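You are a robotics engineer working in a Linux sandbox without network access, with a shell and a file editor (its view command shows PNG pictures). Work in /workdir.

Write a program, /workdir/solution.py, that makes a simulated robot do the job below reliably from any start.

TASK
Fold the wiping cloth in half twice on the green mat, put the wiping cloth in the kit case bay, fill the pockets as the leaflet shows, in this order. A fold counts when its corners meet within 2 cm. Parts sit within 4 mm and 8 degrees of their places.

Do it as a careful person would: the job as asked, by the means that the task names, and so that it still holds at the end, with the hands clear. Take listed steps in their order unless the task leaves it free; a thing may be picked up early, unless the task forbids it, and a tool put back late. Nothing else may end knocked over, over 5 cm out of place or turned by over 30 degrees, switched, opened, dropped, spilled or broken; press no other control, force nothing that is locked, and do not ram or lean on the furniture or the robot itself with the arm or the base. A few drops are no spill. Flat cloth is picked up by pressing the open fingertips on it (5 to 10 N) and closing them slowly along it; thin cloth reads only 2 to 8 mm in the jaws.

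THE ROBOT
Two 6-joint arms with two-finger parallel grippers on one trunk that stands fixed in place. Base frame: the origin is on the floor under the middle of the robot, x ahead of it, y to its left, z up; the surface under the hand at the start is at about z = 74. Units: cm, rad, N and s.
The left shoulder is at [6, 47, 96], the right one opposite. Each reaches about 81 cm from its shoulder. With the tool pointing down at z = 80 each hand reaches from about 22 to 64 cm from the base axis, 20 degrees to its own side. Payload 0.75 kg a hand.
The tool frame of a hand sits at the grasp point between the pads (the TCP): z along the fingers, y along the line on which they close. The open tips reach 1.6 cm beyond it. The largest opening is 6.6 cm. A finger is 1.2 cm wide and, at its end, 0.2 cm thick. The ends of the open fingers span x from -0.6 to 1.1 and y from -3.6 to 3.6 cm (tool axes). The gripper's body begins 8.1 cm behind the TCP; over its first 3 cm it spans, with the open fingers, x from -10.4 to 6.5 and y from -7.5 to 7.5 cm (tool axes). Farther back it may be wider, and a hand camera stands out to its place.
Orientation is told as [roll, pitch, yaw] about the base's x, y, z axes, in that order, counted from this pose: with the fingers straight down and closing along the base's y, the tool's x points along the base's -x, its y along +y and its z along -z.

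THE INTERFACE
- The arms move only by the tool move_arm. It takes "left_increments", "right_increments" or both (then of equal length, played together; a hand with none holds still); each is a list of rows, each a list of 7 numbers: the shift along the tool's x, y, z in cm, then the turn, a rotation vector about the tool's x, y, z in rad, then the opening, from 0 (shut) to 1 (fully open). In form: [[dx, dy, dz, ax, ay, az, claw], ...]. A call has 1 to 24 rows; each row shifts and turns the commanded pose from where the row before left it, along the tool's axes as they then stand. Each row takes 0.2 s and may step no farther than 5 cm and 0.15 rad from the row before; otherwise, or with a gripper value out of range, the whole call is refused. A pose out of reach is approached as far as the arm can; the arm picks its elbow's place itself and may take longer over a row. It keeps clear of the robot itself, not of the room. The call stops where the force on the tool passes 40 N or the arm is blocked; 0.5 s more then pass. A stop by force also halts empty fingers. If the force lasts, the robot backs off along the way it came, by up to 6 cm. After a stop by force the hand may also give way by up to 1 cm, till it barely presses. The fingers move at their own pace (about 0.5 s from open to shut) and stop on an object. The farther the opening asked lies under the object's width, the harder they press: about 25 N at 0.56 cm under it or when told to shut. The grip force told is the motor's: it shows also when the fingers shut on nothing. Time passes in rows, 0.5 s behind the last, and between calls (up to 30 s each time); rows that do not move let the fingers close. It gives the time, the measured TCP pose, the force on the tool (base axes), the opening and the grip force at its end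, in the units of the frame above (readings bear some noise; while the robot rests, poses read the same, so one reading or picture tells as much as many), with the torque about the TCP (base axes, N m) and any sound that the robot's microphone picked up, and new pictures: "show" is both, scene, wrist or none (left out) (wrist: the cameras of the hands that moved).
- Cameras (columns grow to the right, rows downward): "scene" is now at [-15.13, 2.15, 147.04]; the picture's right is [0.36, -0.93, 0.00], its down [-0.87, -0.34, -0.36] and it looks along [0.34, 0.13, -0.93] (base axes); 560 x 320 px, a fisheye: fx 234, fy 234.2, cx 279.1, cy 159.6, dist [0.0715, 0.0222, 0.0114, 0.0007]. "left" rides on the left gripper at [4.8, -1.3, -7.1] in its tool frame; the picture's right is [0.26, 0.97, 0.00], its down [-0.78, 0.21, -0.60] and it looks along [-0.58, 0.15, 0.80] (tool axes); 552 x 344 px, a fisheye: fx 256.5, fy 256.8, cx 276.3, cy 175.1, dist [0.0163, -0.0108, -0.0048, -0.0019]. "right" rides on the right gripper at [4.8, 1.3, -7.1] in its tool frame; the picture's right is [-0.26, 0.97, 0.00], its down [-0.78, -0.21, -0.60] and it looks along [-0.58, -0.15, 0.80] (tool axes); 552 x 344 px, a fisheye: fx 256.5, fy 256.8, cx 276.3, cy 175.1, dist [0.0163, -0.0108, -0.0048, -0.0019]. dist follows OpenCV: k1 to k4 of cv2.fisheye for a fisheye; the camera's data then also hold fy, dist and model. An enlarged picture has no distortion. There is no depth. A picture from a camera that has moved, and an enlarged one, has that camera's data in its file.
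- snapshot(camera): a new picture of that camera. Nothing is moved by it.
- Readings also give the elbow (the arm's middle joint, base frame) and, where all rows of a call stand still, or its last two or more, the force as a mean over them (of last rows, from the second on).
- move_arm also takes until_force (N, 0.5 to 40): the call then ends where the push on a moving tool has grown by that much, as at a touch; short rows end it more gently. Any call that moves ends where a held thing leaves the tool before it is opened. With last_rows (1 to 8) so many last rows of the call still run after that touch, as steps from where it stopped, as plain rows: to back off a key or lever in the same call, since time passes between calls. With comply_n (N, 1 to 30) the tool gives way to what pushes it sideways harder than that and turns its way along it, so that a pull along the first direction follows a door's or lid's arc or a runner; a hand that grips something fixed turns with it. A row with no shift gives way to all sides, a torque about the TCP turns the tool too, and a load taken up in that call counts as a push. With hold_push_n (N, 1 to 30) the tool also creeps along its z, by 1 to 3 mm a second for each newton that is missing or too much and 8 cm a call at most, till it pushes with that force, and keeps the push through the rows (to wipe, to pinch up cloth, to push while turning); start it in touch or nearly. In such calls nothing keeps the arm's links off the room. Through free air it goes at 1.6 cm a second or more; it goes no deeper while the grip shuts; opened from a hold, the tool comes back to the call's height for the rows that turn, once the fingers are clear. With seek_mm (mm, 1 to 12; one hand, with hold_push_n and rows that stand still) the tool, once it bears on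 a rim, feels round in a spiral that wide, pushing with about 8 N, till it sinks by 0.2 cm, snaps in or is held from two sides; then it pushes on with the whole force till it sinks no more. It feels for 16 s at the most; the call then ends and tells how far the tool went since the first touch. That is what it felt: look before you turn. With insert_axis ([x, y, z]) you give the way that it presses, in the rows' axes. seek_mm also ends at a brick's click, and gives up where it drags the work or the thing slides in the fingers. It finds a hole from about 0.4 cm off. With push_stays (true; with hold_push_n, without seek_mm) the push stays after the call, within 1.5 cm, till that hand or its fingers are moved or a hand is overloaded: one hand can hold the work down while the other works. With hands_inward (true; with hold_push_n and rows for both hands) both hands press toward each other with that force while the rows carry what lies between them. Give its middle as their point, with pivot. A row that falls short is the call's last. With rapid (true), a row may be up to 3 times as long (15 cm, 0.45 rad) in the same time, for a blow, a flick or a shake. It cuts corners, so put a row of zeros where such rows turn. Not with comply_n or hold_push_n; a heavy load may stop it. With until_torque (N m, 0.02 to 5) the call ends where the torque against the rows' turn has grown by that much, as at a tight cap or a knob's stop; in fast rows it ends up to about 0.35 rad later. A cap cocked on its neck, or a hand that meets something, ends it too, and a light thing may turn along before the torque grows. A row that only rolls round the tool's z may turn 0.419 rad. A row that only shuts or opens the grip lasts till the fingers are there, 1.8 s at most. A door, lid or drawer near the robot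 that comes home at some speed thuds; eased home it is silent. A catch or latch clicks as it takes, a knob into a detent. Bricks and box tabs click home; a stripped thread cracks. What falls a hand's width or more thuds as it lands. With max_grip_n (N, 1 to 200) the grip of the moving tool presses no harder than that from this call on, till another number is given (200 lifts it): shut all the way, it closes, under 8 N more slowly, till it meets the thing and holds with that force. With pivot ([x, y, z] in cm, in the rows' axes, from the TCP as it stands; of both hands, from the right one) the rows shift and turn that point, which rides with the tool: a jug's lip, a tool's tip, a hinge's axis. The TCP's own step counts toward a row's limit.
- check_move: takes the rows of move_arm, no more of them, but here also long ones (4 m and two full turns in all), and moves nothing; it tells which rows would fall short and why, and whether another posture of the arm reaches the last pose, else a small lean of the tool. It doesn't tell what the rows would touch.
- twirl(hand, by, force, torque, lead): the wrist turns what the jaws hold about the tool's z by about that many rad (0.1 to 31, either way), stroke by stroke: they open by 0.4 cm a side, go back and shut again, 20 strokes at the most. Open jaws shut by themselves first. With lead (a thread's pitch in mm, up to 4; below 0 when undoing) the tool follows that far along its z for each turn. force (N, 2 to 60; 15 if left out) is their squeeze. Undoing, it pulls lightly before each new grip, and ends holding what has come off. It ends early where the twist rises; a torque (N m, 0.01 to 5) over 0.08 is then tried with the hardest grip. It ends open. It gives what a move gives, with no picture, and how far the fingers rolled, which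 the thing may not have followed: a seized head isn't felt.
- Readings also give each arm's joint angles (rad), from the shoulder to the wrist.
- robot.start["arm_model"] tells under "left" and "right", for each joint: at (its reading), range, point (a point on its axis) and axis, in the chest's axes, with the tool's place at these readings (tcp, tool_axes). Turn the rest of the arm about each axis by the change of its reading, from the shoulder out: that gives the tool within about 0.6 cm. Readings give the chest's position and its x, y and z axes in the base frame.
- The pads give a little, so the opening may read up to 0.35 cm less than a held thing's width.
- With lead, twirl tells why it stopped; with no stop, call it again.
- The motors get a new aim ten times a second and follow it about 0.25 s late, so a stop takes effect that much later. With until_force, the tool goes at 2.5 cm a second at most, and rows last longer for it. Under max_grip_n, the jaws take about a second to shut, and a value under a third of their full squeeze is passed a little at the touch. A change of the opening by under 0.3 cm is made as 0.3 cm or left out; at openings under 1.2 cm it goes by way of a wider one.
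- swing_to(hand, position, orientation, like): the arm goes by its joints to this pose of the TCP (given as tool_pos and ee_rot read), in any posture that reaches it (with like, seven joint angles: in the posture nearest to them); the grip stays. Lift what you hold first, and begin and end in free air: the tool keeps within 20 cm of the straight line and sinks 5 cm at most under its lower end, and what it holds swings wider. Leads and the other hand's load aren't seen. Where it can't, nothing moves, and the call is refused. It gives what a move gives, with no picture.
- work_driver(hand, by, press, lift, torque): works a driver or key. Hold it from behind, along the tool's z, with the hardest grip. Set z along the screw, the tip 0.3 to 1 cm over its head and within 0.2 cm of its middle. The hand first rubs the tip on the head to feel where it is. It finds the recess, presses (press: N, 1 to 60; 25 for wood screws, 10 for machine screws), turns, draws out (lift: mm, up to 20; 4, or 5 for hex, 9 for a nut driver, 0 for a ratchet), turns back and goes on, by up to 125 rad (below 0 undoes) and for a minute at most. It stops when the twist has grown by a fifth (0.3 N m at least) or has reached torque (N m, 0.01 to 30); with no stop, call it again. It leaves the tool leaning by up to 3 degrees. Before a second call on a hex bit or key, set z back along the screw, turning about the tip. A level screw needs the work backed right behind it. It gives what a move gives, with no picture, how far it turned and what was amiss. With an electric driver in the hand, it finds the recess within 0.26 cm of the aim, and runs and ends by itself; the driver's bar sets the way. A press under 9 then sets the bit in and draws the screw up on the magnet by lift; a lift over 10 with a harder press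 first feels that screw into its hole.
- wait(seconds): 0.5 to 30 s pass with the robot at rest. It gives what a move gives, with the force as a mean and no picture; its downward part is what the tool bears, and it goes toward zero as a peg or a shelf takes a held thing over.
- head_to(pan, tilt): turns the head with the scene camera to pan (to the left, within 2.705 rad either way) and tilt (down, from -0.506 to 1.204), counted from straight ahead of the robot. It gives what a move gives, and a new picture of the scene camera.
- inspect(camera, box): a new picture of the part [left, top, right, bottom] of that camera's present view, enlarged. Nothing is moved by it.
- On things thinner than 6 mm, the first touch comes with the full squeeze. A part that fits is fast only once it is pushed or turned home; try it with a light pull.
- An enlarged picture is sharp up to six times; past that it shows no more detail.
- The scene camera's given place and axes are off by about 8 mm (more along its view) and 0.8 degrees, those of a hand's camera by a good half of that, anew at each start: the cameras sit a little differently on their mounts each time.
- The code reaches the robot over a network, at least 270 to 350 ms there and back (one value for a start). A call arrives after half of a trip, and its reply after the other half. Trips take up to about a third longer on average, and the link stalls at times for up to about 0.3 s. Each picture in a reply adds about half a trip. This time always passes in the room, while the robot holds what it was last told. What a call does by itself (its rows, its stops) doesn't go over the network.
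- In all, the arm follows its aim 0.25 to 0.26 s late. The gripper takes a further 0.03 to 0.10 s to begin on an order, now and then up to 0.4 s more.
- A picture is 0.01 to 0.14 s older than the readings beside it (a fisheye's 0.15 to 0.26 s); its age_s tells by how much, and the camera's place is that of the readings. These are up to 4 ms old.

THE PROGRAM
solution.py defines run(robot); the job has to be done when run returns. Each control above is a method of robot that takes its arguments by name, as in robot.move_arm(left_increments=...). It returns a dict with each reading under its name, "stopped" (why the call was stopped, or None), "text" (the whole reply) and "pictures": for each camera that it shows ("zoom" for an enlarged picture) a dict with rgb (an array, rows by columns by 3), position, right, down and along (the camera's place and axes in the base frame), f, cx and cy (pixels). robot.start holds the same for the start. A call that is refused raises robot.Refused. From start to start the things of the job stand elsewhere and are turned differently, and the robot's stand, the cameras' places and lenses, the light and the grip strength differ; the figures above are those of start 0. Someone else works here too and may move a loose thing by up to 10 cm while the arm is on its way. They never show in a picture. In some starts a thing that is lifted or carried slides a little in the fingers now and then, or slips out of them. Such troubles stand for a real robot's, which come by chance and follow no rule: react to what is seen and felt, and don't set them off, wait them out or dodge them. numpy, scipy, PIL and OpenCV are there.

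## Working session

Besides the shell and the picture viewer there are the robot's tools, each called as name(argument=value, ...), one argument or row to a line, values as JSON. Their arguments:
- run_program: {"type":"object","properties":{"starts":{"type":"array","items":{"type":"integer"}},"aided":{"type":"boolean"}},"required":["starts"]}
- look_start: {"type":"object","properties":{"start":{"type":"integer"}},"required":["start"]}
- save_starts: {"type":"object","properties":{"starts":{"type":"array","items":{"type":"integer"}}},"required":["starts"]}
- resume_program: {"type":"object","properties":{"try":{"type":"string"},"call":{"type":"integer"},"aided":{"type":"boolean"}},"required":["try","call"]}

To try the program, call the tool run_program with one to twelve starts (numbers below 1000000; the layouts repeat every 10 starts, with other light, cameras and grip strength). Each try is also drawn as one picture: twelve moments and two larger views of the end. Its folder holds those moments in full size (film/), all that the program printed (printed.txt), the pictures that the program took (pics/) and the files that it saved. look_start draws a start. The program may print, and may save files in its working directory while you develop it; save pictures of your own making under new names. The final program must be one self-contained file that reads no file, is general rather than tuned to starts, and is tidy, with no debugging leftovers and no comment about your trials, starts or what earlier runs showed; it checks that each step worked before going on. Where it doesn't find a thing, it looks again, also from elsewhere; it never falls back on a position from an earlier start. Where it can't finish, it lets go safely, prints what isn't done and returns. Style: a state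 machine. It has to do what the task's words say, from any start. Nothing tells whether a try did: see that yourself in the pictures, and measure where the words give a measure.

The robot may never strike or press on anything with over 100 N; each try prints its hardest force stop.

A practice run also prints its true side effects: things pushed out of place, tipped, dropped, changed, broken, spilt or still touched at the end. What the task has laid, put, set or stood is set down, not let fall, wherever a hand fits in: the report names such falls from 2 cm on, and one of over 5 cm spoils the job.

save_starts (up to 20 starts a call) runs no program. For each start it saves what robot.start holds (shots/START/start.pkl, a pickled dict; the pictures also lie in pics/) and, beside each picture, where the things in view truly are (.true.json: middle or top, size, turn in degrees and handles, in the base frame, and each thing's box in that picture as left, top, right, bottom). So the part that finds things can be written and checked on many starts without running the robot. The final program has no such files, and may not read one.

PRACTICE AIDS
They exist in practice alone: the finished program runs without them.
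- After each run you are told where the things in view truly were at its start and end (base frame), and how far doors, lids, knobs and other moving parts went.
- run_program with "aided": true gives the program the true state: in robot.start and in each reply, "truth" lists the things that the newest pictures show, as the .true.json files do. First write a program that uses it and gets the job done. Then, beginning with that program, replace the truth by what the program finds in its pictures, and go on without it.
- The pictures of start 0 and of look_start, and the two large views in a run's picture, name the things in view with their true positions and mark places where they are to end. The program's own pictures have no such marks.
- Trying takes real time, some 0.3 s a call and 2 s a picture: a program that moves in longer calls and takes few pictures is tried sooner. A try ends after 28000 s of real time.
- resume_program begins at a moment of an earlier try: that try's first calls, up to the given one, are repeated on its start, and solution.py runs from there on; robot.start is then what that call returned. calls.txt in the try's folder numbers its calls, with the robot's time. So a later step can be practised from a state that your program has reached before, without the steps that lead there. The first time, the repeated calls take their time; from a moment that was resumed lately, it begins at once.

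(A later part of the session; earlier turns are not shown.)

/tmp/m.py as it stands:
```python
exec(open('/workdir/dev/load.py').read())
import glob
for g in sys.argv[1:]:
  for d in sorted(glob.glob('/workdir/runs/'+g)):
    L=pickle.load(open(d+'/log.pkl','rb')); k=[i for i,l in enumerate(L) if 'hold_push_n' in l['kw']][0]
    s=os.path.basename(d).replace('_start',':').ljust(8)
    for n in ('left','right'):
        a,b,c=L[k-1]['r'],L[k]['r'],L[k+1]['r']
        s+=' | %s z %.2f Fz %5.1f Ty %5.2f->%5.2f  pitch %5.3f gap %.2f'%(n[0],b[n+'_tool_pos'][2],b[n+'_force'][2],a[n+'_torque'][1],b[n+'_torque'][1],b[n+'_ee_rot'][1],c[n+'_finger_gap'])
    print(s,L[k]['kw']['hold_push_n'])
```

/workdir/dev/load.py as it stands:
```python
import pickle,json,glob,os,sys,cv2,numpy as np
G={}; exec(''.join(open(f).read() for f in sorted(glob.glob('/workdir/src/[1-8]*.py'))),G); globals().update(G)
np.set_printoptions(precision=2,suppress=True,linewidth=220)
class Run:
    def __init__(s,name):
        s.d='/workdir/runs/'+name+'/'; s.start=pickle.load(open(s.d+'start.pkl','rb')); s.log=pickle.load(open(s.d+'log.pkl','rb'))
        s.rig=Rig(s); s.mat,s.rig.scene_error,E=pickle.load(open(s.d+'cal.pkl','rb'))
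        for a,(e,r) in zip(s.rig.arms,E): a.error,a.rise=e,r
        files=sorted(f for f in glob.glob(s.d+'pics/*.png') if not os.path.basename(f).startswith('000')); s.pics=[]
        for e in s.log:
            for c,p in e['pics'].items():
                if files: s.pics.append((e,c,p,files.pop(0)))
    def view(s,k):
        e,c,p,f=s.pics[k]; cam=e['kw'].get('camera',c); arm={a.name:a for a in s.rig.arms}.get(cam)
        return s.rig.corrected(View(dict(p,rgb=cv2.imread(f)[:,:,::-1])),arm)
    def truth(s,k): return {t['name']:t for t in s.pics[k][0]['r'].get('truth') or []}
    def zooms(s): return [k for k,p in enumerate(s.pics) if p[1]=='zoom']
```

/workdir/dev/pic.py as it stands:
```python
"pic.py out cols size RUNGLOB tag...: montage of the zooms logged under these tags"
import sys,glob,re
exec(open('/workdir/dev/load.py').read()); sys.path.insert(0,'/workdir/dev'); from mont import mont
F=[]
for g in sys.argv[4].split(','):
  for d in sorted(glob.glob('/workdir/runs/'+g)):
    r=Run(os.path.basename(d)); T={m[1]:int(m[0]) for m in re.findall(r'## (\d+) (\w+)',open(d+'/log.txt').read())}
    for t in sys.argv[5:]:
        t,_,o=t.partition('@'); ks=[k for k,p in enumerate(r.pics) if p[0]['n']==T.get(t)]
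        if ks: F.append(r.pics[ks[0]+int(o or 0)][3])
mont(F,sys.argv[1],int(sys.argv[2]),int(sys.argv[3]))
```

run_program(
  starts=[1,12,23,30,45,56,67,78,89,92,106,113],
  aided=true,
)

```text
start 1: the program ran to its end; ended at 176 s after 95 calls; force stops 0; side effects: none; picture: runs/036_start1/film.png
truly, at the start (base frame, cm): wiping cloth middle [48.6, -0.1, 74.1], its own corners [[30.6, 15.3, 74.1], [33.2, -16.9, 74.1], [65.5, -14.9, 74.1], [62.9, 17.3, 74.1]], 100% lying open; green mat top [48.5, 0.0, 74.0], turned -90.0 degrees; kit case bay top [41.4, -34.6, 74.4], turned -110.0 degrees; kit case middle [46.9, -36.6, 76.0], turned -110.0 degrees; air duster can middle [58.2, 45.7, 78.8], turned 67.0 degrees; swab tube middle [27.6, 26.1, 78.2], turned 11.0 degrees; solvent bottle middle [38.5, 38.1, 78.2], turned -166.0 degrees; grease stick middle [49.1, 36.4, 77.7], turned -159.0 degrees; wipes box middle [48.0, 29.0, 76.9], turned 17.0 degrees; ferrule cleaner middle [68.4, 27.1, 78.0], turned -70.0 degrees; eye loupe middle [55.3, 38.1, 76.5], turned -148.0 degrees; dust cap pot middle [63.0, 27.1, 76.5], turned -57.0 degrees
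truly, at the end (base frame, cm): wiping cloth middle [47.3, 1.5, 74.7], its own corners [[54.2, -8.0, 74.1], [54.4, -4.1, 75.1], [56.0, -4.7, 75.4], [51.7, -8.7, 74.1]], 30% lying open; green mat top [48.5, 0.0, 74.0], turned -90.0 degrees; kit case bay top [41.4, -34.6, 74.4], turned -110.0 degrees; kit case middle [46.9, -36.6, 76.0], turned -110.0 degrees; air duster can middle [58.2, 45.7, 78.8], turned 67.0 degrees; swab tube middle [27.6, 26.1, 78.2], turned 11.0 degrees; solvent bottle middle [38.5, 38.1, 78.2], turned -166.0 degrees; grease stick middle [49.1, 36.4, 77.7], turned -159.0 degrees; wipes box middle [48.0, 29.0, 76.9], turned 17.0 degrees; ferrule cleaner middle [68.4, 27.1, 78.0], turned -70.0 degrees; eye loupe middle [55.3, 38.1, 76.5], turned -148.0 degrees; dust cap pot middle [63.0, 27.1, 76.5], turned -57.0 degrees; leaflet middle [80.2, -20.1, 87.3], turned -96.0 degrees; black coax plug middle [42.7, -56.6, 74.7], turned 86.0 degrees

start 12: the program ran to its end; ended at 55 s after 30 calls; force stops 0; side effects: none; picture: runs/036_start12/film.png
truly, at the start (base frame, cm): wiping cloth middle [46.5, 2.5, 74.1], its own corners [[28.0, 17.2, 74.1], [31.8, -14.9, 74.1], [63.9, -11.6, 74.1], [60.1, 20.4, 74.1]], 100% lying open; green mat top [48.5, 0.0, 74.0], turned -90.0 degrees; kit case bay top [45.9, -32.7, 74.4], turned -87.0 degrees; kit case middle [51.8, -32.4, 76.0], turned -87.0 degrees; air duster can middle [33.8, 42.9, 78.8], turned 108.0 degrees; swab tube middle [44.9, 26.8, 78.2], turned 20.0 degrees; solvent bottle middle [50.8, 31.5, 78.2], turned 27.0 degrees; grease stick middle [67.6, 42.3, 77.7], turned 81.0 degrees; wipes box middle [47.7, 41.4, 76.9], turned -134.0 degrees; ferrule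 cleaner middle [68.7, 27.5, 78.0], turned 110.0 degrees; eye loupe middle [54.2, 44.1, 76.5], turned -32.0 degrees; dust cap pot middle [31.1, 31.9, 76.5], turned -146.0 degrees
truly, at the end (base frame, cm): wiping cloth middle [44.1, 2.1, 74.1], its own corners [[26.0, 17.0, 74.1], [29.5, -15.2, 74.1], [61.3, -12.1, 74.1], [57.6, 20.0, 74.1]], 100% lying open; green mat top [48.5, 0.0, 74.0], turned -90.0 degrees; kit case bay top [45.9, -32.7, 74.4], turned -87.0 degrees; kit case middle [51.8, -32.4, 76.0], turned -87.0 degrees; air duster can middle [33.8, 42.9, 78.8], turned 108.0 degrees; swab tube middle [44.9, 26.8, 78.2], turned 20.0 degrees; solvent bottle middle [50.8, 31.5, 78.2], turned 27.0 degrees; wipes box middle [47.7, 41.4, 76.9], turned -134.0 degrees; ferrule cleaner middle [68.7, 27.5, 78.0], turned 110.0 degrees; eye loupe middle [54.2, 44.1, 76.5], turned -32.0 degrees; dust cap pot middle [31.1, 31.9, 76.5], turned -146.0 degrees; leaflet middle [81.1, -18.3, 87.3], turned -93.0 degrees

start 23: the program ran to its end; ended at 173 s after 95 calls; force stops 0; side effects: none; picture: runs/036_start23/film.png
truly, at the start (base frame, cm): wiping cloth middle [39.8, 6.1, 74.1], its own corners [[24.3, 23.9, 74.1], [22.4, -8.4, 74.1], [54.5, -10.9, 74.1], [56.5, 21.3, 74.1]], 100% lying open; green mat top [43.5, 5.0, 74.0], turned -90.0 degrees; kit case bay top [40.2, -36.2, 74.4], turned -89.0 degrees; kit case middle [46.1, -36.2, 76.0], turned -89.0 degrees; air duster can middle [51.9, 37.9, 78.8], turned -20.0 degrees; swab tube middle [30.0, 34.2, 78.2], turned 108.0 degrees; solvent bottle middle [65.4, 30.3, 78.2], turned 106.0 degrees; grease stick middle [59.5, 32.1, 77.7], turned -95.0 degrees; wipes box middle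 [35.9, 50.6, 76.9], turned -119.0 degrees; ferrule cleaner middle [23.8, 36.1, 78.0], turned 35.0 degrees; eye loupe middle [42.4, 40.3, 76.5], turned 45.0 degrees; dust cap pot middle [68.0, 43.3, 76.5], turned 7.0 degrees
truly, at the end (base frame, cm): wiping cloth middle [46.9, 5.6, 74.7], its own corners [[52.4, -6.0, 74.1], [39.2, 15.0, 74.1], [56.0, -1.2, 74.5], [51.9, -6.2, 74.2]], 31% lying open; green mat top [43.5, 5.0, 74.0], turned -90.0 degrees; kit case bay top [40.2, -36.2, 74.4], turned -89.0 degrees; kit case middle [46.1, -36.2, 76.0], turned -89.0 degrees; air duster can middle [51.9, 37.9, 78.8], turned -20.0 degrees; swab tube middle [30.0, 34.2, 78.2], turned 108.0 degrees; solvent bottle middle [65.4, 30.3, 78.2], turned 106.0 degrees; grease stick middle [59.5, 32.1, 77.7], turned -95.0 degrees; wipes box middle [35.9, 50.6, 76.9], turned -119.0 degrees; ferrule cleaner middle [23.8, 36.1, 78.0], turned 35.0 degrees; eye loupe middle [42.4, 40.3, 76.5], turned 45.0 degrees; dust cap pot middle [68.0, 43.3, 76.5], turned 7.0 degrees; leaflet middle [75.2, -14.9, 87.3], turned -94.0 degrees; yellow coax jumper middle [53.9, -54.0, 74.3]

start 30: the program ran to its end; ended at 55 s after 30 calls; force stops 0; side effects: none; picture: runs/036_start30/film.png
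truly, at the start (base frame, cm): wiping cloth middle [48.6, 9.9, 74.1], its own corners [[30.6, 25.3, 74.1], [33.3, -6.9, 74.1], [65.5, -4.9, 74.1], [62.9, 27.3, 74.1]], 100% lying open; green mat top [48.5, 10.0, 74.0], turned -90.0 degrees; kit case bay top [52.5, -25.8, 74.4], turned 86.0 degrees; kit case middle [46.6, -25.3, 76.0], turned 86.0 degrees; air duster can middle [72.6, 31.2, 78.8], turned -16.0 degrees; swab tube middle [32.3, 37.9, 78.2], turned -21.0 degrees; solvent bottle middle [58.7, 54.7, 78.2], turned -72.0 degrees; grease stick middle [49.1, 57.6, 77.7], turned 135.0 degrees; wipes box middle [37.7, 56.0, 76.9], turned -66.0 degrees; ferrule cleaner middle [59.5, 42.1, 78.0], turned 2.0 degrees; eye loupe middle [31.7, 58.3, 76.5], turned 137.0 degrees; dust cap pot middle [51.2, 33.6, 76.5], turned 147.0 degrees
truly, at the end (base frame, cm): wiping cloth middle [46.4, 9.4, 74.1], its own corners [[28.6, 24.9, 74.1], [31.3, -7.4, 74.1], [63.0, -5.5, 74.1], [60.6, 26.8, 74.1]], 100% lying open; green mat top [48.5, 10.0, 74.0], turned -90.0 degrees; kit case bay top [52.5, -25.8, 74.4], turned 86.0 degrees; kit case middle [46.6, -25.3, 76.0], turned 86.0 degrees; air duster can middle [72.6, 31.2, 78.8], turned -16.0 degrees; swab tube middle [32.3, 37.9, 78.2], turned -21.0 degrees; solvent bottle middle [58.7, 54.7, 78.2], turned -72.0 degrees; grease stick middle [49.1, 57.6, 77.7], turned 135.0 degrees; wipes box middle [37.7, 56.0, 76.9], turned -66.0 degrees; ferrule cleaner middle [59.5, 42.1, 78.0], turned 2.0 degrees; eye loupe middle [31.7, 58.3, 76.5], turned 137.0 degrees; dust cap pot middle [51.2, 33.6, 76.5], turned 147.0 degrees; leaflet middle [77.6, -9.1, 87.3], turned -85.0 degrees

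start 45: the program ran to its end; ended at 152 s after 80 calls; force stops 0; side effects: kit cloth is still touched; picture: runs/036_start45/film.png
truly, at the start (base frame, cm): wiping cloth middle [51.0, 3.8, 74.1], its own corners [[34.1, 20.3, 74.1], [34.7, -12.0, 74.1], [67.0, -12.1, 74.1], [66.5, 20.2, 74.1]], 100% lying open; green mat top [48.5, 0.0, 74.0], turned -90.0 degrees; kit case bay top [45.5, -30.7, 74.4], turned -175.0 degrees; kit case middle [46.0, -36.6, 76.0], turned -175.0 degrees; air duster can middle [63.5, 35.5, 78.8], turned 47.0 degrees; swab tube middle [46.2, 27.2, 78.2], turned -122.0 degrees; solvent bottle middle [68.9, 28.1, 78.2], turned 156.0 degrees; grease stick middle [70.5, 36.6, 77.7], turned -84.0 degrees; wipes box middle [50.7, 36.4, 76.9], turned 174.0 degrees; ferrule cleaner middle [32.8, 40.3, 78.0], turned -67.0 degrees; eye loupe middle [73.7, 21.3, 76.5], turned -116.0 degrees; dust cap pot middle [35.2, 29.7, 76.5], turned 148.0 degrees
truly, at the end (base frame, cm): wiping cloth middle [43.3, 5.6, 74.6], its own corners [[60.3, -1.4, 74.1], [29.2, 1.0, 76.6], [29.5, -1.3, 79.5], [58.9, -2.4, 74.1]], 50% lying open; green mat top [48.5, 0.0, 74.0], turned -90.0 degrees; kit case bay top [45.5, -30.7, 74.4], turned -175.0 degrees; kit case middle [46.0, -36.6, 76.0], turned -175.0 degrees; air duster can middle [63.5, 35.5, 78.8], turned 47.0 degrees; swab tube middle [46.2, 27.2, 78.2], turned -122.0 degrees; solvent bottle middle [68.9, 28.1, 78.2], turned 156.0 degrees; grease stick middle [70.5, 36.6, 77.7], turned -84.0 degrees; wipes box middle [50.7, 36.4, 76.9], turned 174.0 degrees; ferrule cleaner middle [32.8, 40.3, 78.0], turned -67.0 degrees; eye loupe middle [73.7, 21.3, 76.5], turned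 -116.0 degrees; dust cap pot middle [35.2, 29.7, 76.5], turned 148.0 degrees

start 56: the program ran to its end; ended at 54 s after 30 calls; force stops 0; side effects: none; picture: runs/036_start56/film.png
truly, at the start (base frame, cm): wiping cloth middle [43.2, 8.7, 74.1], its own corners [[24.7, 23.4, 74.1], [28.5, -8.7, 74.1], [60.6, -5.4, 74.1], [56.8, 26.6, 74.1]], 100% lying open; green mat top [43.5, 5.0, 74.0], turned -90.0 degrees; kit case bay top [38.0, -32.7, 74.4], turned -91.0 degrees; kit case middle [43.9, -32.8, 76.0], turned -91.0 degrees; air duster can middle [29.5, 54.3, 78.8], turned -9.0 degrees; swab tube middle [46.1, 38.1, 78.2], turned -157.0 degrees; solvent bottle middle [63.3, 42.7, 78.2], turned -18.0 degrees; grease stick middle [50.5, 29.3, 77.7], turned -138.0 degrees; wipes box middle [54.1, 36.0, 76.9], turned -44.0 degrees; ferrule cleaner middle [27.6, 43.0, 78.0], turned -79.0 degrees; eye loupe middle [36.3, 33.0, 76.5], turned 168.0 degrees; dust cap pot middle [27.9, 32.9, 76.5], turned 120.0 degrees; leaflet middle [72.6, -17.7, 87.3], turned -90.0 degrees
truly, at the end (base frame, cm): wiping cloth middle [40.9, 8.0, 74.1], its own corners [[22.8, 23.0, 74.1], [26.2, -9.2, 74.1], [58.0, -6.5, 74.1], [54.7, 25.7, 74.1]], 100% lying open; green mat top [43.5, 5.0, 74.0], turned -90.0 degrees; kit case bay top [38.0, -32.7, 74.4], turned -91.0 degrees; kit case middle [43.9, -32.8, 76.0], turned -91.0 degrees; air duster can middle [29.5, 54.3, 78.8], turned -9.0 degrees; swab tube middle [46.1, 38.1, 78.2], turned -157.0 degrees; solvent bottle middle [63.3, 42.7, 78.2], turned -18.0 degrees; grease stick middle [50.5, 29.3, 77.7], turned -138.0 degrees; wipes box middle [54.1, 36.0, 76.9], turned -44.0 degrees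; ferrule cleaner middle [27.6, 43.0, 78.0], turned -79.0 degrees; eye loupe middle [36.3, 33.0, 76.5], turned 168.0 degrees; dust cap pot middle [27.9, 32.9, 76.5], turned 120.0 degrees; leaflet middle [72.6, -17.7, 87.3], turned -90.0 degrees

start 67: the program ran to its end; ended at 181 s after 95 calls; force stops 0; side effects: none; picture: runs/036_start67/film.png
truly, at the start (base frame, cm): wiping cloth middle [43.6, 4.9, 74.1], its own corners [[25.6, 20.3, 74.1], [28.3, -11.9, 74.1], [60.5, -9.9, 74.1], [57.9, 22.3, 74.1]], 100% lying open; green mat top [43.5, 5.0, 74.0], turned -90.0 degrees; kit case bay top [32.6, -28.9, 74.4], turned -83.0 degrees; kit case middle [38.4, -28.1, 76.0], turned -83.0 degrees; air duster can middle [67.7, 31.7, 78.8], turned 178.0 degrees; swab tube middle [55.0, 39.2, 78.2], turned 94.0 degrees; solvent bottle middle [62.0, 41.6, 78.2], turned -97.0 degrees; grease stick middle [45.6, 43.5, 77.7], turned -135.0 degrees; wipes box middle [23.9, 32.2, 76.9], turned 119.0 degrees; ferrule cleaner middle [22.7, 38.9, 78.0], turned 66.0 degrees; eye loupe middle [36.2, 40.8, 76.5], turned 111.0 degrees; dust cap pot middle [40.4, 29.4, 76.5], turned 153.0 degrees
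truly, at the end (base frame, cm): wiping cloth middle [48.1, 6.8, 74.7], its own corners [[54.4, -4.8, 74.1], [44.2, 12.9, 77.1], [58.3, 3.5, 74.3], [53.4, -4.8, 74.2]], 31% lying open; green mat top [43.5, 5.0, 74.0], turned -90.0 degrees; kit case bay top [32.5, -30.0, 74.4], turned -86.0 degrees; kit case middle [38.3, -29.5, 76.0], turned -86.0 degrees; air duster can middle [67.7, 31.7, 78.8], turned 178.0 degrees; swab tube middle [55.0, 39.2, 78.2], turned 94.0 degrees; solvent bottle middle [62.0, 41.6, 78.2], turned -97.0 degrees; grease stick middle [45.6, 43.5, 77.7], turned -135.0 degrees; wipes box middle [23.9, 32.2, 76.9], turned 119.0 degrees; ferrule cleaner middle [22.7, 38.9, 78.0], turned 66.0 degrees; eye loupe middle [36.2, 40.8, 76.5], turned 111.0 degrees; dust cap pot middle [40.4, 29.4, 76.5], turned 153.0 degrees; leaflet middle [71.1, -24.4, 87.3], turned -90.0 degrees; yellow coax plug middle [45.3, -51.6, 74.7], turned -93.0 degrees; black coax plug middle [37.7, -51.6, 74.7], turned 86.0 degrees; yellow coax jumper middle [53.9, -54.0, 74.3]

start 78: the program ran to its end; ended at 55 s after 30 calls; force stops 0; side effects: none; picture: runs/036_start78/film.png
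truly, at the start (base frame, cm): wiping cloth middle [48.6, -0.1, 74.1], its own corners [[30.6, 15.3, 74.1], [33.2, -16.9, 74.1], [65.5, -14.9, 74.1], [62.9, 17.3, 74.1]], 100% lying open; green mat top [48.5, 0.0, 74.0], turned -90.0 degrees; kit case bay top [41.8, -32.9, 74.4], turned -96.0 degrees; kit case middle [47.6, -33.5, 76.0], turned -96.0 degrees; air duster can middle [44.8, 29.6, 78.8], turned 157.0 degrees; swab tube middle [57.2, 37.9, 78.2], turned 38.0 degrees; solvent bottle middle [71.9, 23.8, 78.2], turned -29.0 degrees; grease stick middle [65.0, 27.0, 77.7], turned -102.0 degrees; wipes box middle [45.1, 46.9, 76.9], turned 16.0 degrees; ferrule cleaner middle [29.2, 33.0, 78.0], turned -178.0 degrees; eye loupe middle [36.5, 38.9, 76.5], turned -155.0 degrees; dust cap pot middle [30.0, 27.2, 76.5], turned 41.0 degrees
truly, at the end (base frame, cm): wiping cloth middle [46.1, -0.3, 74.1], its own corners [[28.5, 15.3, 74.1], [30.9, -16.9, 74.1], [62.7, -15.2, 74.1], [60.4, 17.0, 74.1]], 100% lying open; green mat top [48.5, 0.0, 74.0], turned -90.0 degrees; kit case bay top [41.8, -32.9, 74.4], turned -96.0 degrees; kit case middle [47.6, -33.5, 76.0], turned -96.0 degrees; air duster can middle [44.8, 29.6, 78.8], turned 157.0 degrees; swab tube middle [57.2, 37.9, 78.2], turned 38.0 degrees; solvent bottle middle [71.9, 23.8, 78.2], turned -29.0 degrees; grease stick middle [65.0, 27.0, 77.7], turned -102.0 degrees; wipes box middle [45.1, 46.9, 76.9], turned 16.0 degrees; ferrule cleaner middle [29.2, 33.0, 78.0], turned -178.0 degrees; eye loupe middle [36.5, 38.9, 76.5], turned -155.0 degrees; dust cap pot middle [30.0, 27.2, 76.5], turned 41.0 degrees; leaflet middle [80.4, -30.6, 87.3], turned -90.0 degrees; black coax plug middle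 [42.7, -56.6, 74.7], turned 86.0 degrees

start 89: the program ran to its end; ended at 177 s after 95 calls; force stops 0; side effects: none; picture: runs/036_start89/film.png
truly, at the start (base frame, cm): wiping cloth middle [44.6, -0.9, 74.1], its own corners [[30.2, 17.8, 74.1], [26.3, -14.3, 74.1], [58.3, -18.8, 74.1], [62.2, 13.3, 74.1]], 100% lying open; green mat top [48.5, 0.0, 74.0], turned -90.0 degrees; kit case bay top [42.6, -38.0, 74.4], turned -76.0 degrees; kit case middle [48.4, -36.5, 76.0], turned -76.0 degrees; air duster can middle [40.0, 27.9, 78.8], turned 179.0 degrees; swab tube middle [34.0, 39.7, 78.2], turned -139.0 degrees; solvent bottle middle [31.2, 33.3, 78.2], turned 16.0 degrees; grease stick middle [50.8, 37.9, 77.7], turned -91.0 degrees; wipes box middle [58.6, 46.1, 76.9], turned -178.0 degrees; ferrule cleaner middle [54.2, 30.2, 78.0], turned -49.0 degrees; eye loupe middle [75.5, 21.2, 76.5], turned -29.0 degrees; dust cap pot middle [40.5, 35.8, 76.5], turned -48.0 degrees
truly, at the end (base frame, cm): wiping cloth middle [46.2, -0.4, 74.7], its own corners [[53.2, -9.3, 74.1], [55.8, -3.7, 74.3], [56.6, -3.8, 74.1], [52.1, -9.5, 74.3]], 29% lying open; green mat top [48.5, 0.0, 74.0], turned -90.0 degrees; kit case bay top [42.6, -38.0, 74.4], turned -76.0 degrees; kit case middle [48.4, -36.5, 76.0], turned -76.0 degrees; air duster can middle [40.0, 27.9, 78.8], turned 179.0 degrees; swab tube middle [34.0, 39.7, 78.2], turned -139.0 degrees; solvent bottle middle [31.2, 33.3, 78.2], turned 16.0 degrees; grease stick middle [50.8, 37.9, 77.7], turned -91.0 degrees; wipes box middle [58.6, 46.1, 76.9], turned -178.0 degrees; ferrule cleaner middle [54.2, 30.2, 78.0], turned -49.0 degrees; eye loupe middle [75.5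, 21.2, 76.5], turned -29.0 degrees; dust cap pot middle [40.5, 35.8, 76.5], turned -48.0 degrees; leaflet middle [80.7, -20.4, 87.3], turned -90.0 degrees

start 92: the program ran to its end; ended at 52 s after 30 calls; force stops 0; side effects: none; picture: runs/036_start92/film.png
truly, at the start (base frame, cm): wiping cloth middle [46.5, 2.5, 74.1], its own corners [[28.0, 17.2, 74.1], [31.8, -14.9, 74.1], [63.9, -11.7, 74.1], [60.1, 20.4, 74.1]], 100% lying open; green mat top [48.5, 0.0, 74.0], turned -90.0 degrees; kit case bay top [45.9, -32.8, 74.4], turned -87.0 degrees; kit case middle [51.8, -32.4, 76.0], turned -87.0 degrees; air duster can middle [33.8, 42.9, 78.8], turned 108.0 degrees; swab tube middle [44.9, 26.8, 78.2], turned 20.0 degrees; solvent bottle middle [50.8, 31.5, 78.2], turned 27.0 degrees; grease stick middle [67.7, 42.3, 77.7], turned 81.0 degrees; wipes box middle [47.7, 41.3, 76.9], turned -134.0 degrees; ferrule cleaner middle [68.7, 27.5, 78.0], turned 110.0 degrees; eye loupe middle [54.2, 44.1, 76.5], turned -32.0 degrees; dust cap pot middle [31.2, 31.9, 76.5], turned -146.0 degrees
truly, at the end (base frame, cm): wiping cloth middle [44.0, 2.5, 74.1], its own corners [[25.9, 17.4, 74.1], [29.4, -14.8, 74.1], [61.2, -11.9, 74.1], [57.6, 20.2, 74.1]], 100% lying open; green mat top [48.5, 0.0, 74.0], turned -90.0 degrees; kit case bay top [45.9, -32.8, 74.4], turned -87.0 degrees; kit case middle [51.8, -32.4, 76.0], turned -87.0 degrees; air duster can middle [33.8, 42.9, 78.8], turned 108.0 degrees; swab tube middle [44.9, 26.8, 78.2], turned 20.0 degrees; solvent bottle middle [50.8, 31.5, 78.2], turned 27.0 degrees; wipes box middle [47.7, 41.3, 76.9], turned -134.0 degrees; ferrule cleaner middle [68.7, 27.5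, 78.0], turned 110.0 degrees; eye loupe middle [54.2, 44.1, 76.5], turned -32.0 degrees; dust cap pot middle [31.2, 31.9, 76.5], turned -146.0 degrees; leaflet middle [81.1, -18.3, 87.3], turned -93.0 degrees

start 106: the program ran to its end; ended at 173 s after 95 calls; force stops 0; side effects: none; picture: runs/036_start106/film.png
truly, at the start (base frame, cm): wiping cloth middle [43.2, 8.7, 74.1], its own corners [[24.7, 23.4, 74.1], [28.5, -8.7, 74.1], [60.6, -5.5, 74.1], [56.8, 26.6, 74.1]], 100% lying open; green mat top [43.5, 5.0, 74.0], turned -90.0 degrees; kit case bay top [38.0, -32.7, 74.4], turned -91.0 degrees; kit case middle [43.9, -32.9, 76.0], turned -91.0 degrees; air duster can middle [29.5, 54.3, 78.8], turned -9.0 degrees; swab tube middle [46.2, 38.1, 78.2], turned -157.0 degrees; solvent bottle middle [63.3, 42.7, 78.2], turned -18.0 degrees; grease stick middle [50.5, 29.3, 77.7], turned -138.0 degrees; wipes box middle [54.2, 36.0, 76.9], turned -44.0 degrees; ferrule cleaner middle [27.6, 42.9, 78.0], turned -79.0 degrees; eye loupe middle [36.3, 33.0, 76.5], turned 168.0 degrees; dust cap pot middle [27.9, 32.9, 76.5], turned 120.0 degrees
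truly, at the end (base frame, cm): wiping cloth middle [46.6, 1.1, 74.6], its own corners [[53.3, -8.7, 74.1], [55.3, -1.1, 74.3], [56.6, -2.5, 74.2], [52.5, -9.0, 74.2]], 30% lying open; green mat top [43.5, 5.0, 74.0], turned -90.0 degrees; kit case bay top [38.0, -32.7, 74.4], turned -91.0 degrees; kit case middle [43.9, -32.9, 76.0], turned -91.0 degrees; air duster can middle [29.5, 54.3, 78.8], turned -9.0 degrees; swab tube middle [46.2, 38.1, 78.2], turned -157.0 degrees; solvent bottle middle [63.3, 42.7, 78.2], turned -18.0 degrees; grease stick middle [50.5, 29.3, 77.7], turned -138.0 degrees; wipes box middle [54.2, 36.0, 76.9], turned -44.0 degrees; ferrule cleaner middle [27.6, 42.9, 78.0], turned -79.0 degrees; eye loupe middle [36.3, 33.0, 76.5], turned 168.0 degrees; dust cap pot middle [27.9, 32.9, 76.5], turned 120.0 degrees; leaflet middle [72.6, -17.7, 87.3], turned -90.0 degrees; black coax plug middle [37.7, -51.6, 74.7], turned 86.0 degrees; yellow coax jumper middle [53.9, -54.0, 74.3]; black coax plug middle [37.7, -56.4, 74.7], turned 85.0 degrees

start 113: the program ran to its end; ended at 50 s after 30 calls; force stops 0; side effects: none; picture: runs/036_start113/film.png
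truly, at the start (base frame, cm): wiping cloth middle [39.8, 6.1, 74.1], its own corners [[24.3, 23.9, 74.1], [22.4, -8.4, 74.1], [54.5, -10.9, 74.1], [56.5, 21.3, 74.1]], 100% lying open; green mat top [43.5, 5.0, 74.0], turned -90.0 degrees; kit case bay top [40.2, -36.2, 74.4], turned -89.0 degrees; kit case middle [46.1, -36.2, 76.0], turned -89.0 degrees; air duster can middle [51.9, 37.9, 78.8], turned -20.0 degrees; swab tube middle [30.0, 34.2, 78.2], turned 108.0 degrees; solvent bottle middle [65.4, 30.3, 78.2], turned 106.0 degrees; grease stick middle [59.5, 32.1, 77.7], turned -95.0 degrees; wipes box middle [35.9, 50.6, 76.9], turned -119.0 degrees; ferrule cleaner middle [23.8, 36.1, 78.0], turned 35.0 degrees; eye loupe middle [42.4, 40.3, 76.5], turned 45.0 degrees; dust cap pot middle [68.0, 43.3, 76.5], turned 7.0 degrees
truly, at the end (base frame, cm): wiping cloth middle [37.5, 5.9, 74.1], its own corners [[22.4, 23.8, 74.1], [20.0, -8.5, 74.1], [51.9, -11.0, 74.1], [53.8, 21.3, 74.1]], 100% lying open; green mat top [43.5, 5.0, 74.0], turned -90.0 degrees; kit case bay top [40.2, -36.2, 74.4], turned -89.0 degrees; kit case middle [46.1, -36.2, 76.0], turned -89.0 degrees; air duster can middle [51.9, 37.9, 78.8], turned -20.0 degrees; swab tube middle [30.0, 34.2, 78.2], turned 108.0 degrees; solvent bottle middle [65.4, 30.3, 78.2], turned 106.0 degrees; grease stick middle [59.5, 32.1, 77.7], turned -95.0 degrees; wipes box middle [35.9, 50.6, 76.9], turned -119.0 degrees; ferrule cleaner middle [23.8, 36.1, 78.0], turned 35.0 degrees; eye loupe middle [42.4, 40.3, 76.5], turned 45.0 degrees; dust cap pot middle [68.0, 43.3, 76.5], turned 7.0 degrees; leaflet middle [75.2, -14.9, 87.3], turned -94.0 degrees
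```

```bash
cd /workdir; python3 /tmp/m.py '036_*'; for d in runs/036_*; do if grep -q FLAP $d/log.txt; then echo $d; grep -A1 -h "VAR\|FLAP\|pressed\|SHUT\|!!\|MISS2\|^far" $d/log.txt | grep -v "^--\|^##" | cut -c1-190; fi; done
```

```text
036:1    | l z 75.79 Fz   9.3 Ty -0.08->-0.02  pitch -0.033 gap 0.22 | r z 75.77 Fz  11.0 Ty  0.10->-0.09  pitch 0.021 gap 0.30 7
036:106  | l z 75.81 Fz  10.8 Ty  0.08->-0.39  pitch -0.007 gap 0.35 | r z 75.76 Fz  11.0 Ty  0.10->-0.10  pitch -0.012 gap 0.29 7
036:113  | l z 75.90 Fz  10.5 Ty  0.08->-0.35  pitch -0.042 gap 0.00 | r z 75.53 Fz  11.1 Ty  0.03->-0.19  pitch 0.012 gap 0.00 7
036:12   | l z 75.79 Fz  12.5 Ty -0.05->-0.16  pitch -0.028 gap 0.00 | r z 76.04 Fz  11.2 Ty  0.11->-0.15  pitch -0.030 gap 0.00 7
036:23   | l z 75.84 Fz  10.0 Ty  0.04->-0.31  pitch -0.042 gap 0.28 | r z 75.53 Fz  10.5 Ty  0.06->-0.03  pitch 0.010 gap 0.76 7
036:30   | l z 75.85 Fz  10.6 Ty -0.02->-0.21  pitch -0.014 gap 0.05 | r z 75.82 Fz   8.3 Ty -0.13->-0.10  pitch -0.182 gap 0.16 7
036:45   | l z 75.86 Fz   9.2 Ty  0.02->-0.10  pitch -0.005 gap 0.35 | r z 75.66 Fz   9.4 Ty  0.13-> 0.07  pitch 0.014 gap 0.29 7
036:56   | l z 75.89 Fz   8.2 Ty  0.13->-0.34  pitch -0.003 gap 0.19 | r z 75.84 Fz  10.4 Ty -0.14->-0.16  pitch -0.006 gap 0.17 7
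036:67   | l z 75.87 Fz  10.7 Ty  0.11->-0.24  pitch -0.019 gap 0.27 | r z 75.82 Fz  10.2 Ty  0.13->-0.11  pitch -0.029 gap 0.35 7
036:78   | l z 75.67 Fz  11.5 Ty  0.13->-0.14  pitch -0.012 gap 0.00 | r z 75.80 Fz  11.3 Ty  0.07->-0.16  pitch 0.030 gap 0.13 7
036:89   | l z 75.66 Fz  10.1 Ty  0.09->-0.14  pitch 0.070 gap 0.50 | r z 75.79 Fz   8.5 Ty  0.04->-0.07  pitch 0.037 gap 0.43 7
036:92   | l z 75.78 Fz  10.0 Ty  0.10->-0.06  pitch -0.030 gap 0.00 | r z 76.05 Fz  11.6 Ty  0.09->-0.22  pitch -0.040 gap 0.00 7
runs/036_start1
VAR {'push': 2.4, 'gap': 4.0, 'hover': 0.03, 'bias': 0.02}
55 pressed l [29.04  3.48 76.09] tilt [  0.8 -36.6] F [-0.4  0.   6.3] Tx -0.08 gap 6.59 0.0
68 SHUT r [30.39 -0.86 76.15] tilt [-0.1 46.5] F [-0.3  4.2  2.4] Tx 0.13 gap 0.37 12.4
FLAP [[-0.98 -0.11 -1.07]
 [-2.39  0.07 -1.07]] for 3.2 gap 0.37
FLAP [[ 1.39 -1.4   2.92]
 [ 2.09 -1.55  0.9 ]]
far [54.36 -3.57  0.  ] [54.9 -3.7 74.1] [52.5 -4.9 74.1]
tip [-3.07  2.39 75.57] FLAP [[ 1.99 -0.81 -0.91]
 [ 2.18 -0.9   0.67]]
   !! 92 move_arm None ['right hand out of reach, approached as far as the arm can: row 10 (row 10: joint 6 at its end (1 is at the shoulder); short by 1.0 cm and 0.087 rad)']
   !! 94 move_arm None ['right hand out of reach, approached as far as the arm can: row 1 (row 1: joint 6 at its end (1 is at the shoulder); short by 1.2 cm and 0.14 rad)']
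MISS2 [[0.1, -1.6, 0.1], [0.3, 2.3, 1.1], [1.9, 1.7, 1.4], [-2.4, -2.3, 0.1]] pairs [2.6 1.7 4.  6. ] diag [4.  5.4] xy 5.9
wall 439.1625454425812
runs/036_start106
VAR {'push': 3.2, 'gap': 5.2, 'hover': 0.08, 'bias': 0.02}
55 pressed l [29.56  2.33 76.32] tilt [  4.4 -36.2] F [-2.5  5.7  7.4] Tx 0.16 gap 6.59 0.1
68 SHUT r [32.1  -1.3  76.12] tilt [-1.1 46.7] F [1.5 4.3 1.2] Tx 0.22 gap 0.29 8.1
FLAP [[-2.95 -1.72  0.45]
 [-3.36 -2.42  0.85]] for 4.2 gap 0.29
FLAP [[ 2.91 -0.5  -1.51]
 [ 3.33 -0.63 -2.52]]
far [53.03 -4.14  0.  ] [53.5 -4.  74.1] [52.7 -4.4 74.2]
tip [-4.2   2.54 75.6 ] FLAP [[ 2.53 -0.59 -1.37]
 [ 2.54  0.04 -2.79]]
   !! 92 move_arm None ['right hand out of reach, approached as far as the arm can: row 10 (row 10: joint 6 at its end (1 is at the shoulder); short by 1.0 cm and 0.087 rad)']
   !! 94 move_arm None ['right hand out of reach, approached as far as the arm can: row 1 (row 1: joint 6 at its end (1 is at the shoulder); short by 1.1 cm and 0.122 rad)']
MISS2 [[-1.1, -3.4, 0.1], [0.9, 4.2, 0.3], [2.2, 2.8, 0.2], [-1.9, -3.7, 0.2]] pairs [0.9 1.9 7.9 7.7] diag [7.  8.4] xy 8.4
wall 428.2640874385834
runs/036_start23
VAR {'push': 4.0, 'gap': 4.0, 'hover': 0.03, 'bias': 0.02}
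55 pressed l [28.52  3.92 76.25] tilt [  0.  -36.3] F [-3.   7.3  8. ] Tx 0.23 gap 6.6 0.0
68 SHUT r [31.65 -0.36 76.35] tilt [ 1.6 46.9] F [2.8 6.3 1.3] Tx 0.30 gap 0.36 19.2
FLAP [[-1.04 -0.23 -1.02]
 [-1.19 -1.24 -0.12]] for 4.0 gap 0.36
FLAP [[ 3.25 -2.25  4.81]
 [ 1.09 -0.69 -0.93]]
far [52.52 -1.54  0.  ] [54.  -1.2 74.1] [53.5 -1.5 74.2]
tip [-3.87  2.83 75.91] FLAP [[ -7.26 -10.45  12.84]
 [  1.56   0.37  -0.59]]
   !! 92 move_arm None ['right hand out of reach, approached as far as the arm can: row 10 (row 10: joint 6 at its end (1 is at the shoulder); short by 1.2 cm and 0.087 rad)']
   !! 94 move_arm None ['right hand out of reach, approached as far as the arm can: row 1 (row 1: joint 6 at its end (1 is at the shoulder); short by 1.3 cm and 0.14 rad)']
MISS2 [[2.5, -6.4, 0.1], [-10.7, 14.6, 0.1], [6.1, -1.6, 0.5], [2.0, -6.6, 0.2]] pairs [ 0.5 23.3 24.8  6.5] diag [ 6.  24.7] xy 24.8
wall 473.3190553188324
runs/036_start45
VAR {'push': 3.2, 'gap': 5.2, 'hover': 0.03, 'bias': 0.02}
55 pressed l [29.66  4.2  76.36] tilt [  0.6 -36.3] F [-2.3  4.5  7.9] Tx 0.19 gap 6.59 1.1
68 SHUT r [32.24  0.6  76.05] tilt [ 0.9 46.9] F [0.5 5.  3.3] Tx 0.39 gap 0.9 12.7
FLAP [[-1.84 -0.11 -0.46]
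 [-1.18 -2.4   2.24]] for 4.2 gap 0.9
   !! 79 move_arm stopped in row 4 (left hand): the held thing left the tool; the commanded pose is now the measured one []
79 LIFT l [30.04 12.69 79.05] tilt [  3.8 -16. ] F [-1.4  0.  -0.6] Tx -0.01 gap 0.0 18.3
FLAP [[ 1.48 -0.53  0.35]
 [ 1.17  0.42 -3.23]]
runs/036_start67
VAR {'push': 2.4, 'gap': 4.0, 'hover': 0.08, 'bias': 0.02}
55 pressed l [29.54  4.8  76.27] tilt [  4.9 -35.6] F [-3.4  8.3 12. ] Tx 0.41 gap 6.59 0.0
68 SHUT r [30.88  1.04 76.08] tilt [-2.2 46.9] F [1.1 5.9 3.8] Tx 0.57 gap 0.27 6.6
FLAP [[-1.31 -1.42 -1.  ]
 [-1.23 -1.82  1.  ]] for 3.2 gap 0.27
FLAP [[ 2.79 -2.45  3.09]
 [ 1.32 -0.17 -1.62]]
far [54.73  0.71  0.  ] [55.   0.3 74.1] [54.   0.1 74.2]
tip [-3.31  2.36 75.54] FLAP [[-6.33 -9.48  8.3 ]
 [ 0.89  0.39 -1.93]]
   !! 92 move_arm None ['right hand out of reach, approached as far as the arm can: row 10 (row 10: joint 6 at its end (1 is at the shoulder); short by 0.9 cm and 0.087 rad)']
   !! 94 move_arm None ['right hand out of reach, approached as far as the arm can: row 1 (row 1: joint 6 at its end (1 is at the shoulder); short by 1.4 cm and 0.14 rad)']
MISS2 [[1.8, -6.5, 0.1], [-8.4, 11.2, 3.1], [5.7, 1.8, 0.3], [0.8, -6.5, 0.2]] pairs [ 1.  17.2 20.6  9.6] diag [ 9.2 20.2] xy 20.4
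wall 443.4406588077545
runs/036_start89
VAR {'push': 4.0, 'gap': 4.0, 'hover': 0.08, 'bias': 0.02}
55 pressed l [28.9   4.31 76.53] tilt [  2.7 -36.4] F [-2.   6.3 10. ] Tx 0.41 gap 6.59 0.0
68 SHUT r [31.67  0.38 76.28] tilt [ 0.3 47.2] F [2.7 6.2 4.2] Tx 0.62 gap 0.22 30.3
FLAP [[-3.58 -2.84  0.9 ]
 [-4.28 -2.75  0.7 ]] for 4.0 gap 0.22
FLAP [[ 3.56 -0.87 -2.95]
 [ 4.16 -0.9  -2.81]]
far [52.85 -4.84  0.  ] [52.7 -5.3 74.1] [51.6 -5.5 74.3]
tip [-3.8   2.5  75.67] FLAP [[ 2.61 -0.02 -2.91]
 [ 2.69  1.41 -2.93]]
   !! 92 move_arm None ['right hand out of reach, approached as far as the arm can: row 10 (row 10: joint 6 at its end (1 is at the shoulder); short by 1.1 cm and 0.105 rad)']
   !! 94 move_arm None ['right hand out of reach, approached as far as the arm can: row 1 (row 1: joint 6 at its end (1 is at the shoulder); short by 1.0 cm and 0.122 rad)']
MISS2 [[-1.2, -2.7, 0.1], [1.4, 2.9, 0.3], [2.2, 2.8, 0.1], [-2.3, -2.9, 0.3]] pairs [1.1 0.8 6.2 7.3] diag [6.5 6.9] xy 7.3
wall 467.56860065460205
```

```bash
cd /workdir; python3 dev/pic.py view/a.png 6 330 '036_start1,036_start23,036_start45,036_start67,036_start89,036_start106' arch arch@1 under@1 held lift2 fold2
```

```text
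(no output)
```

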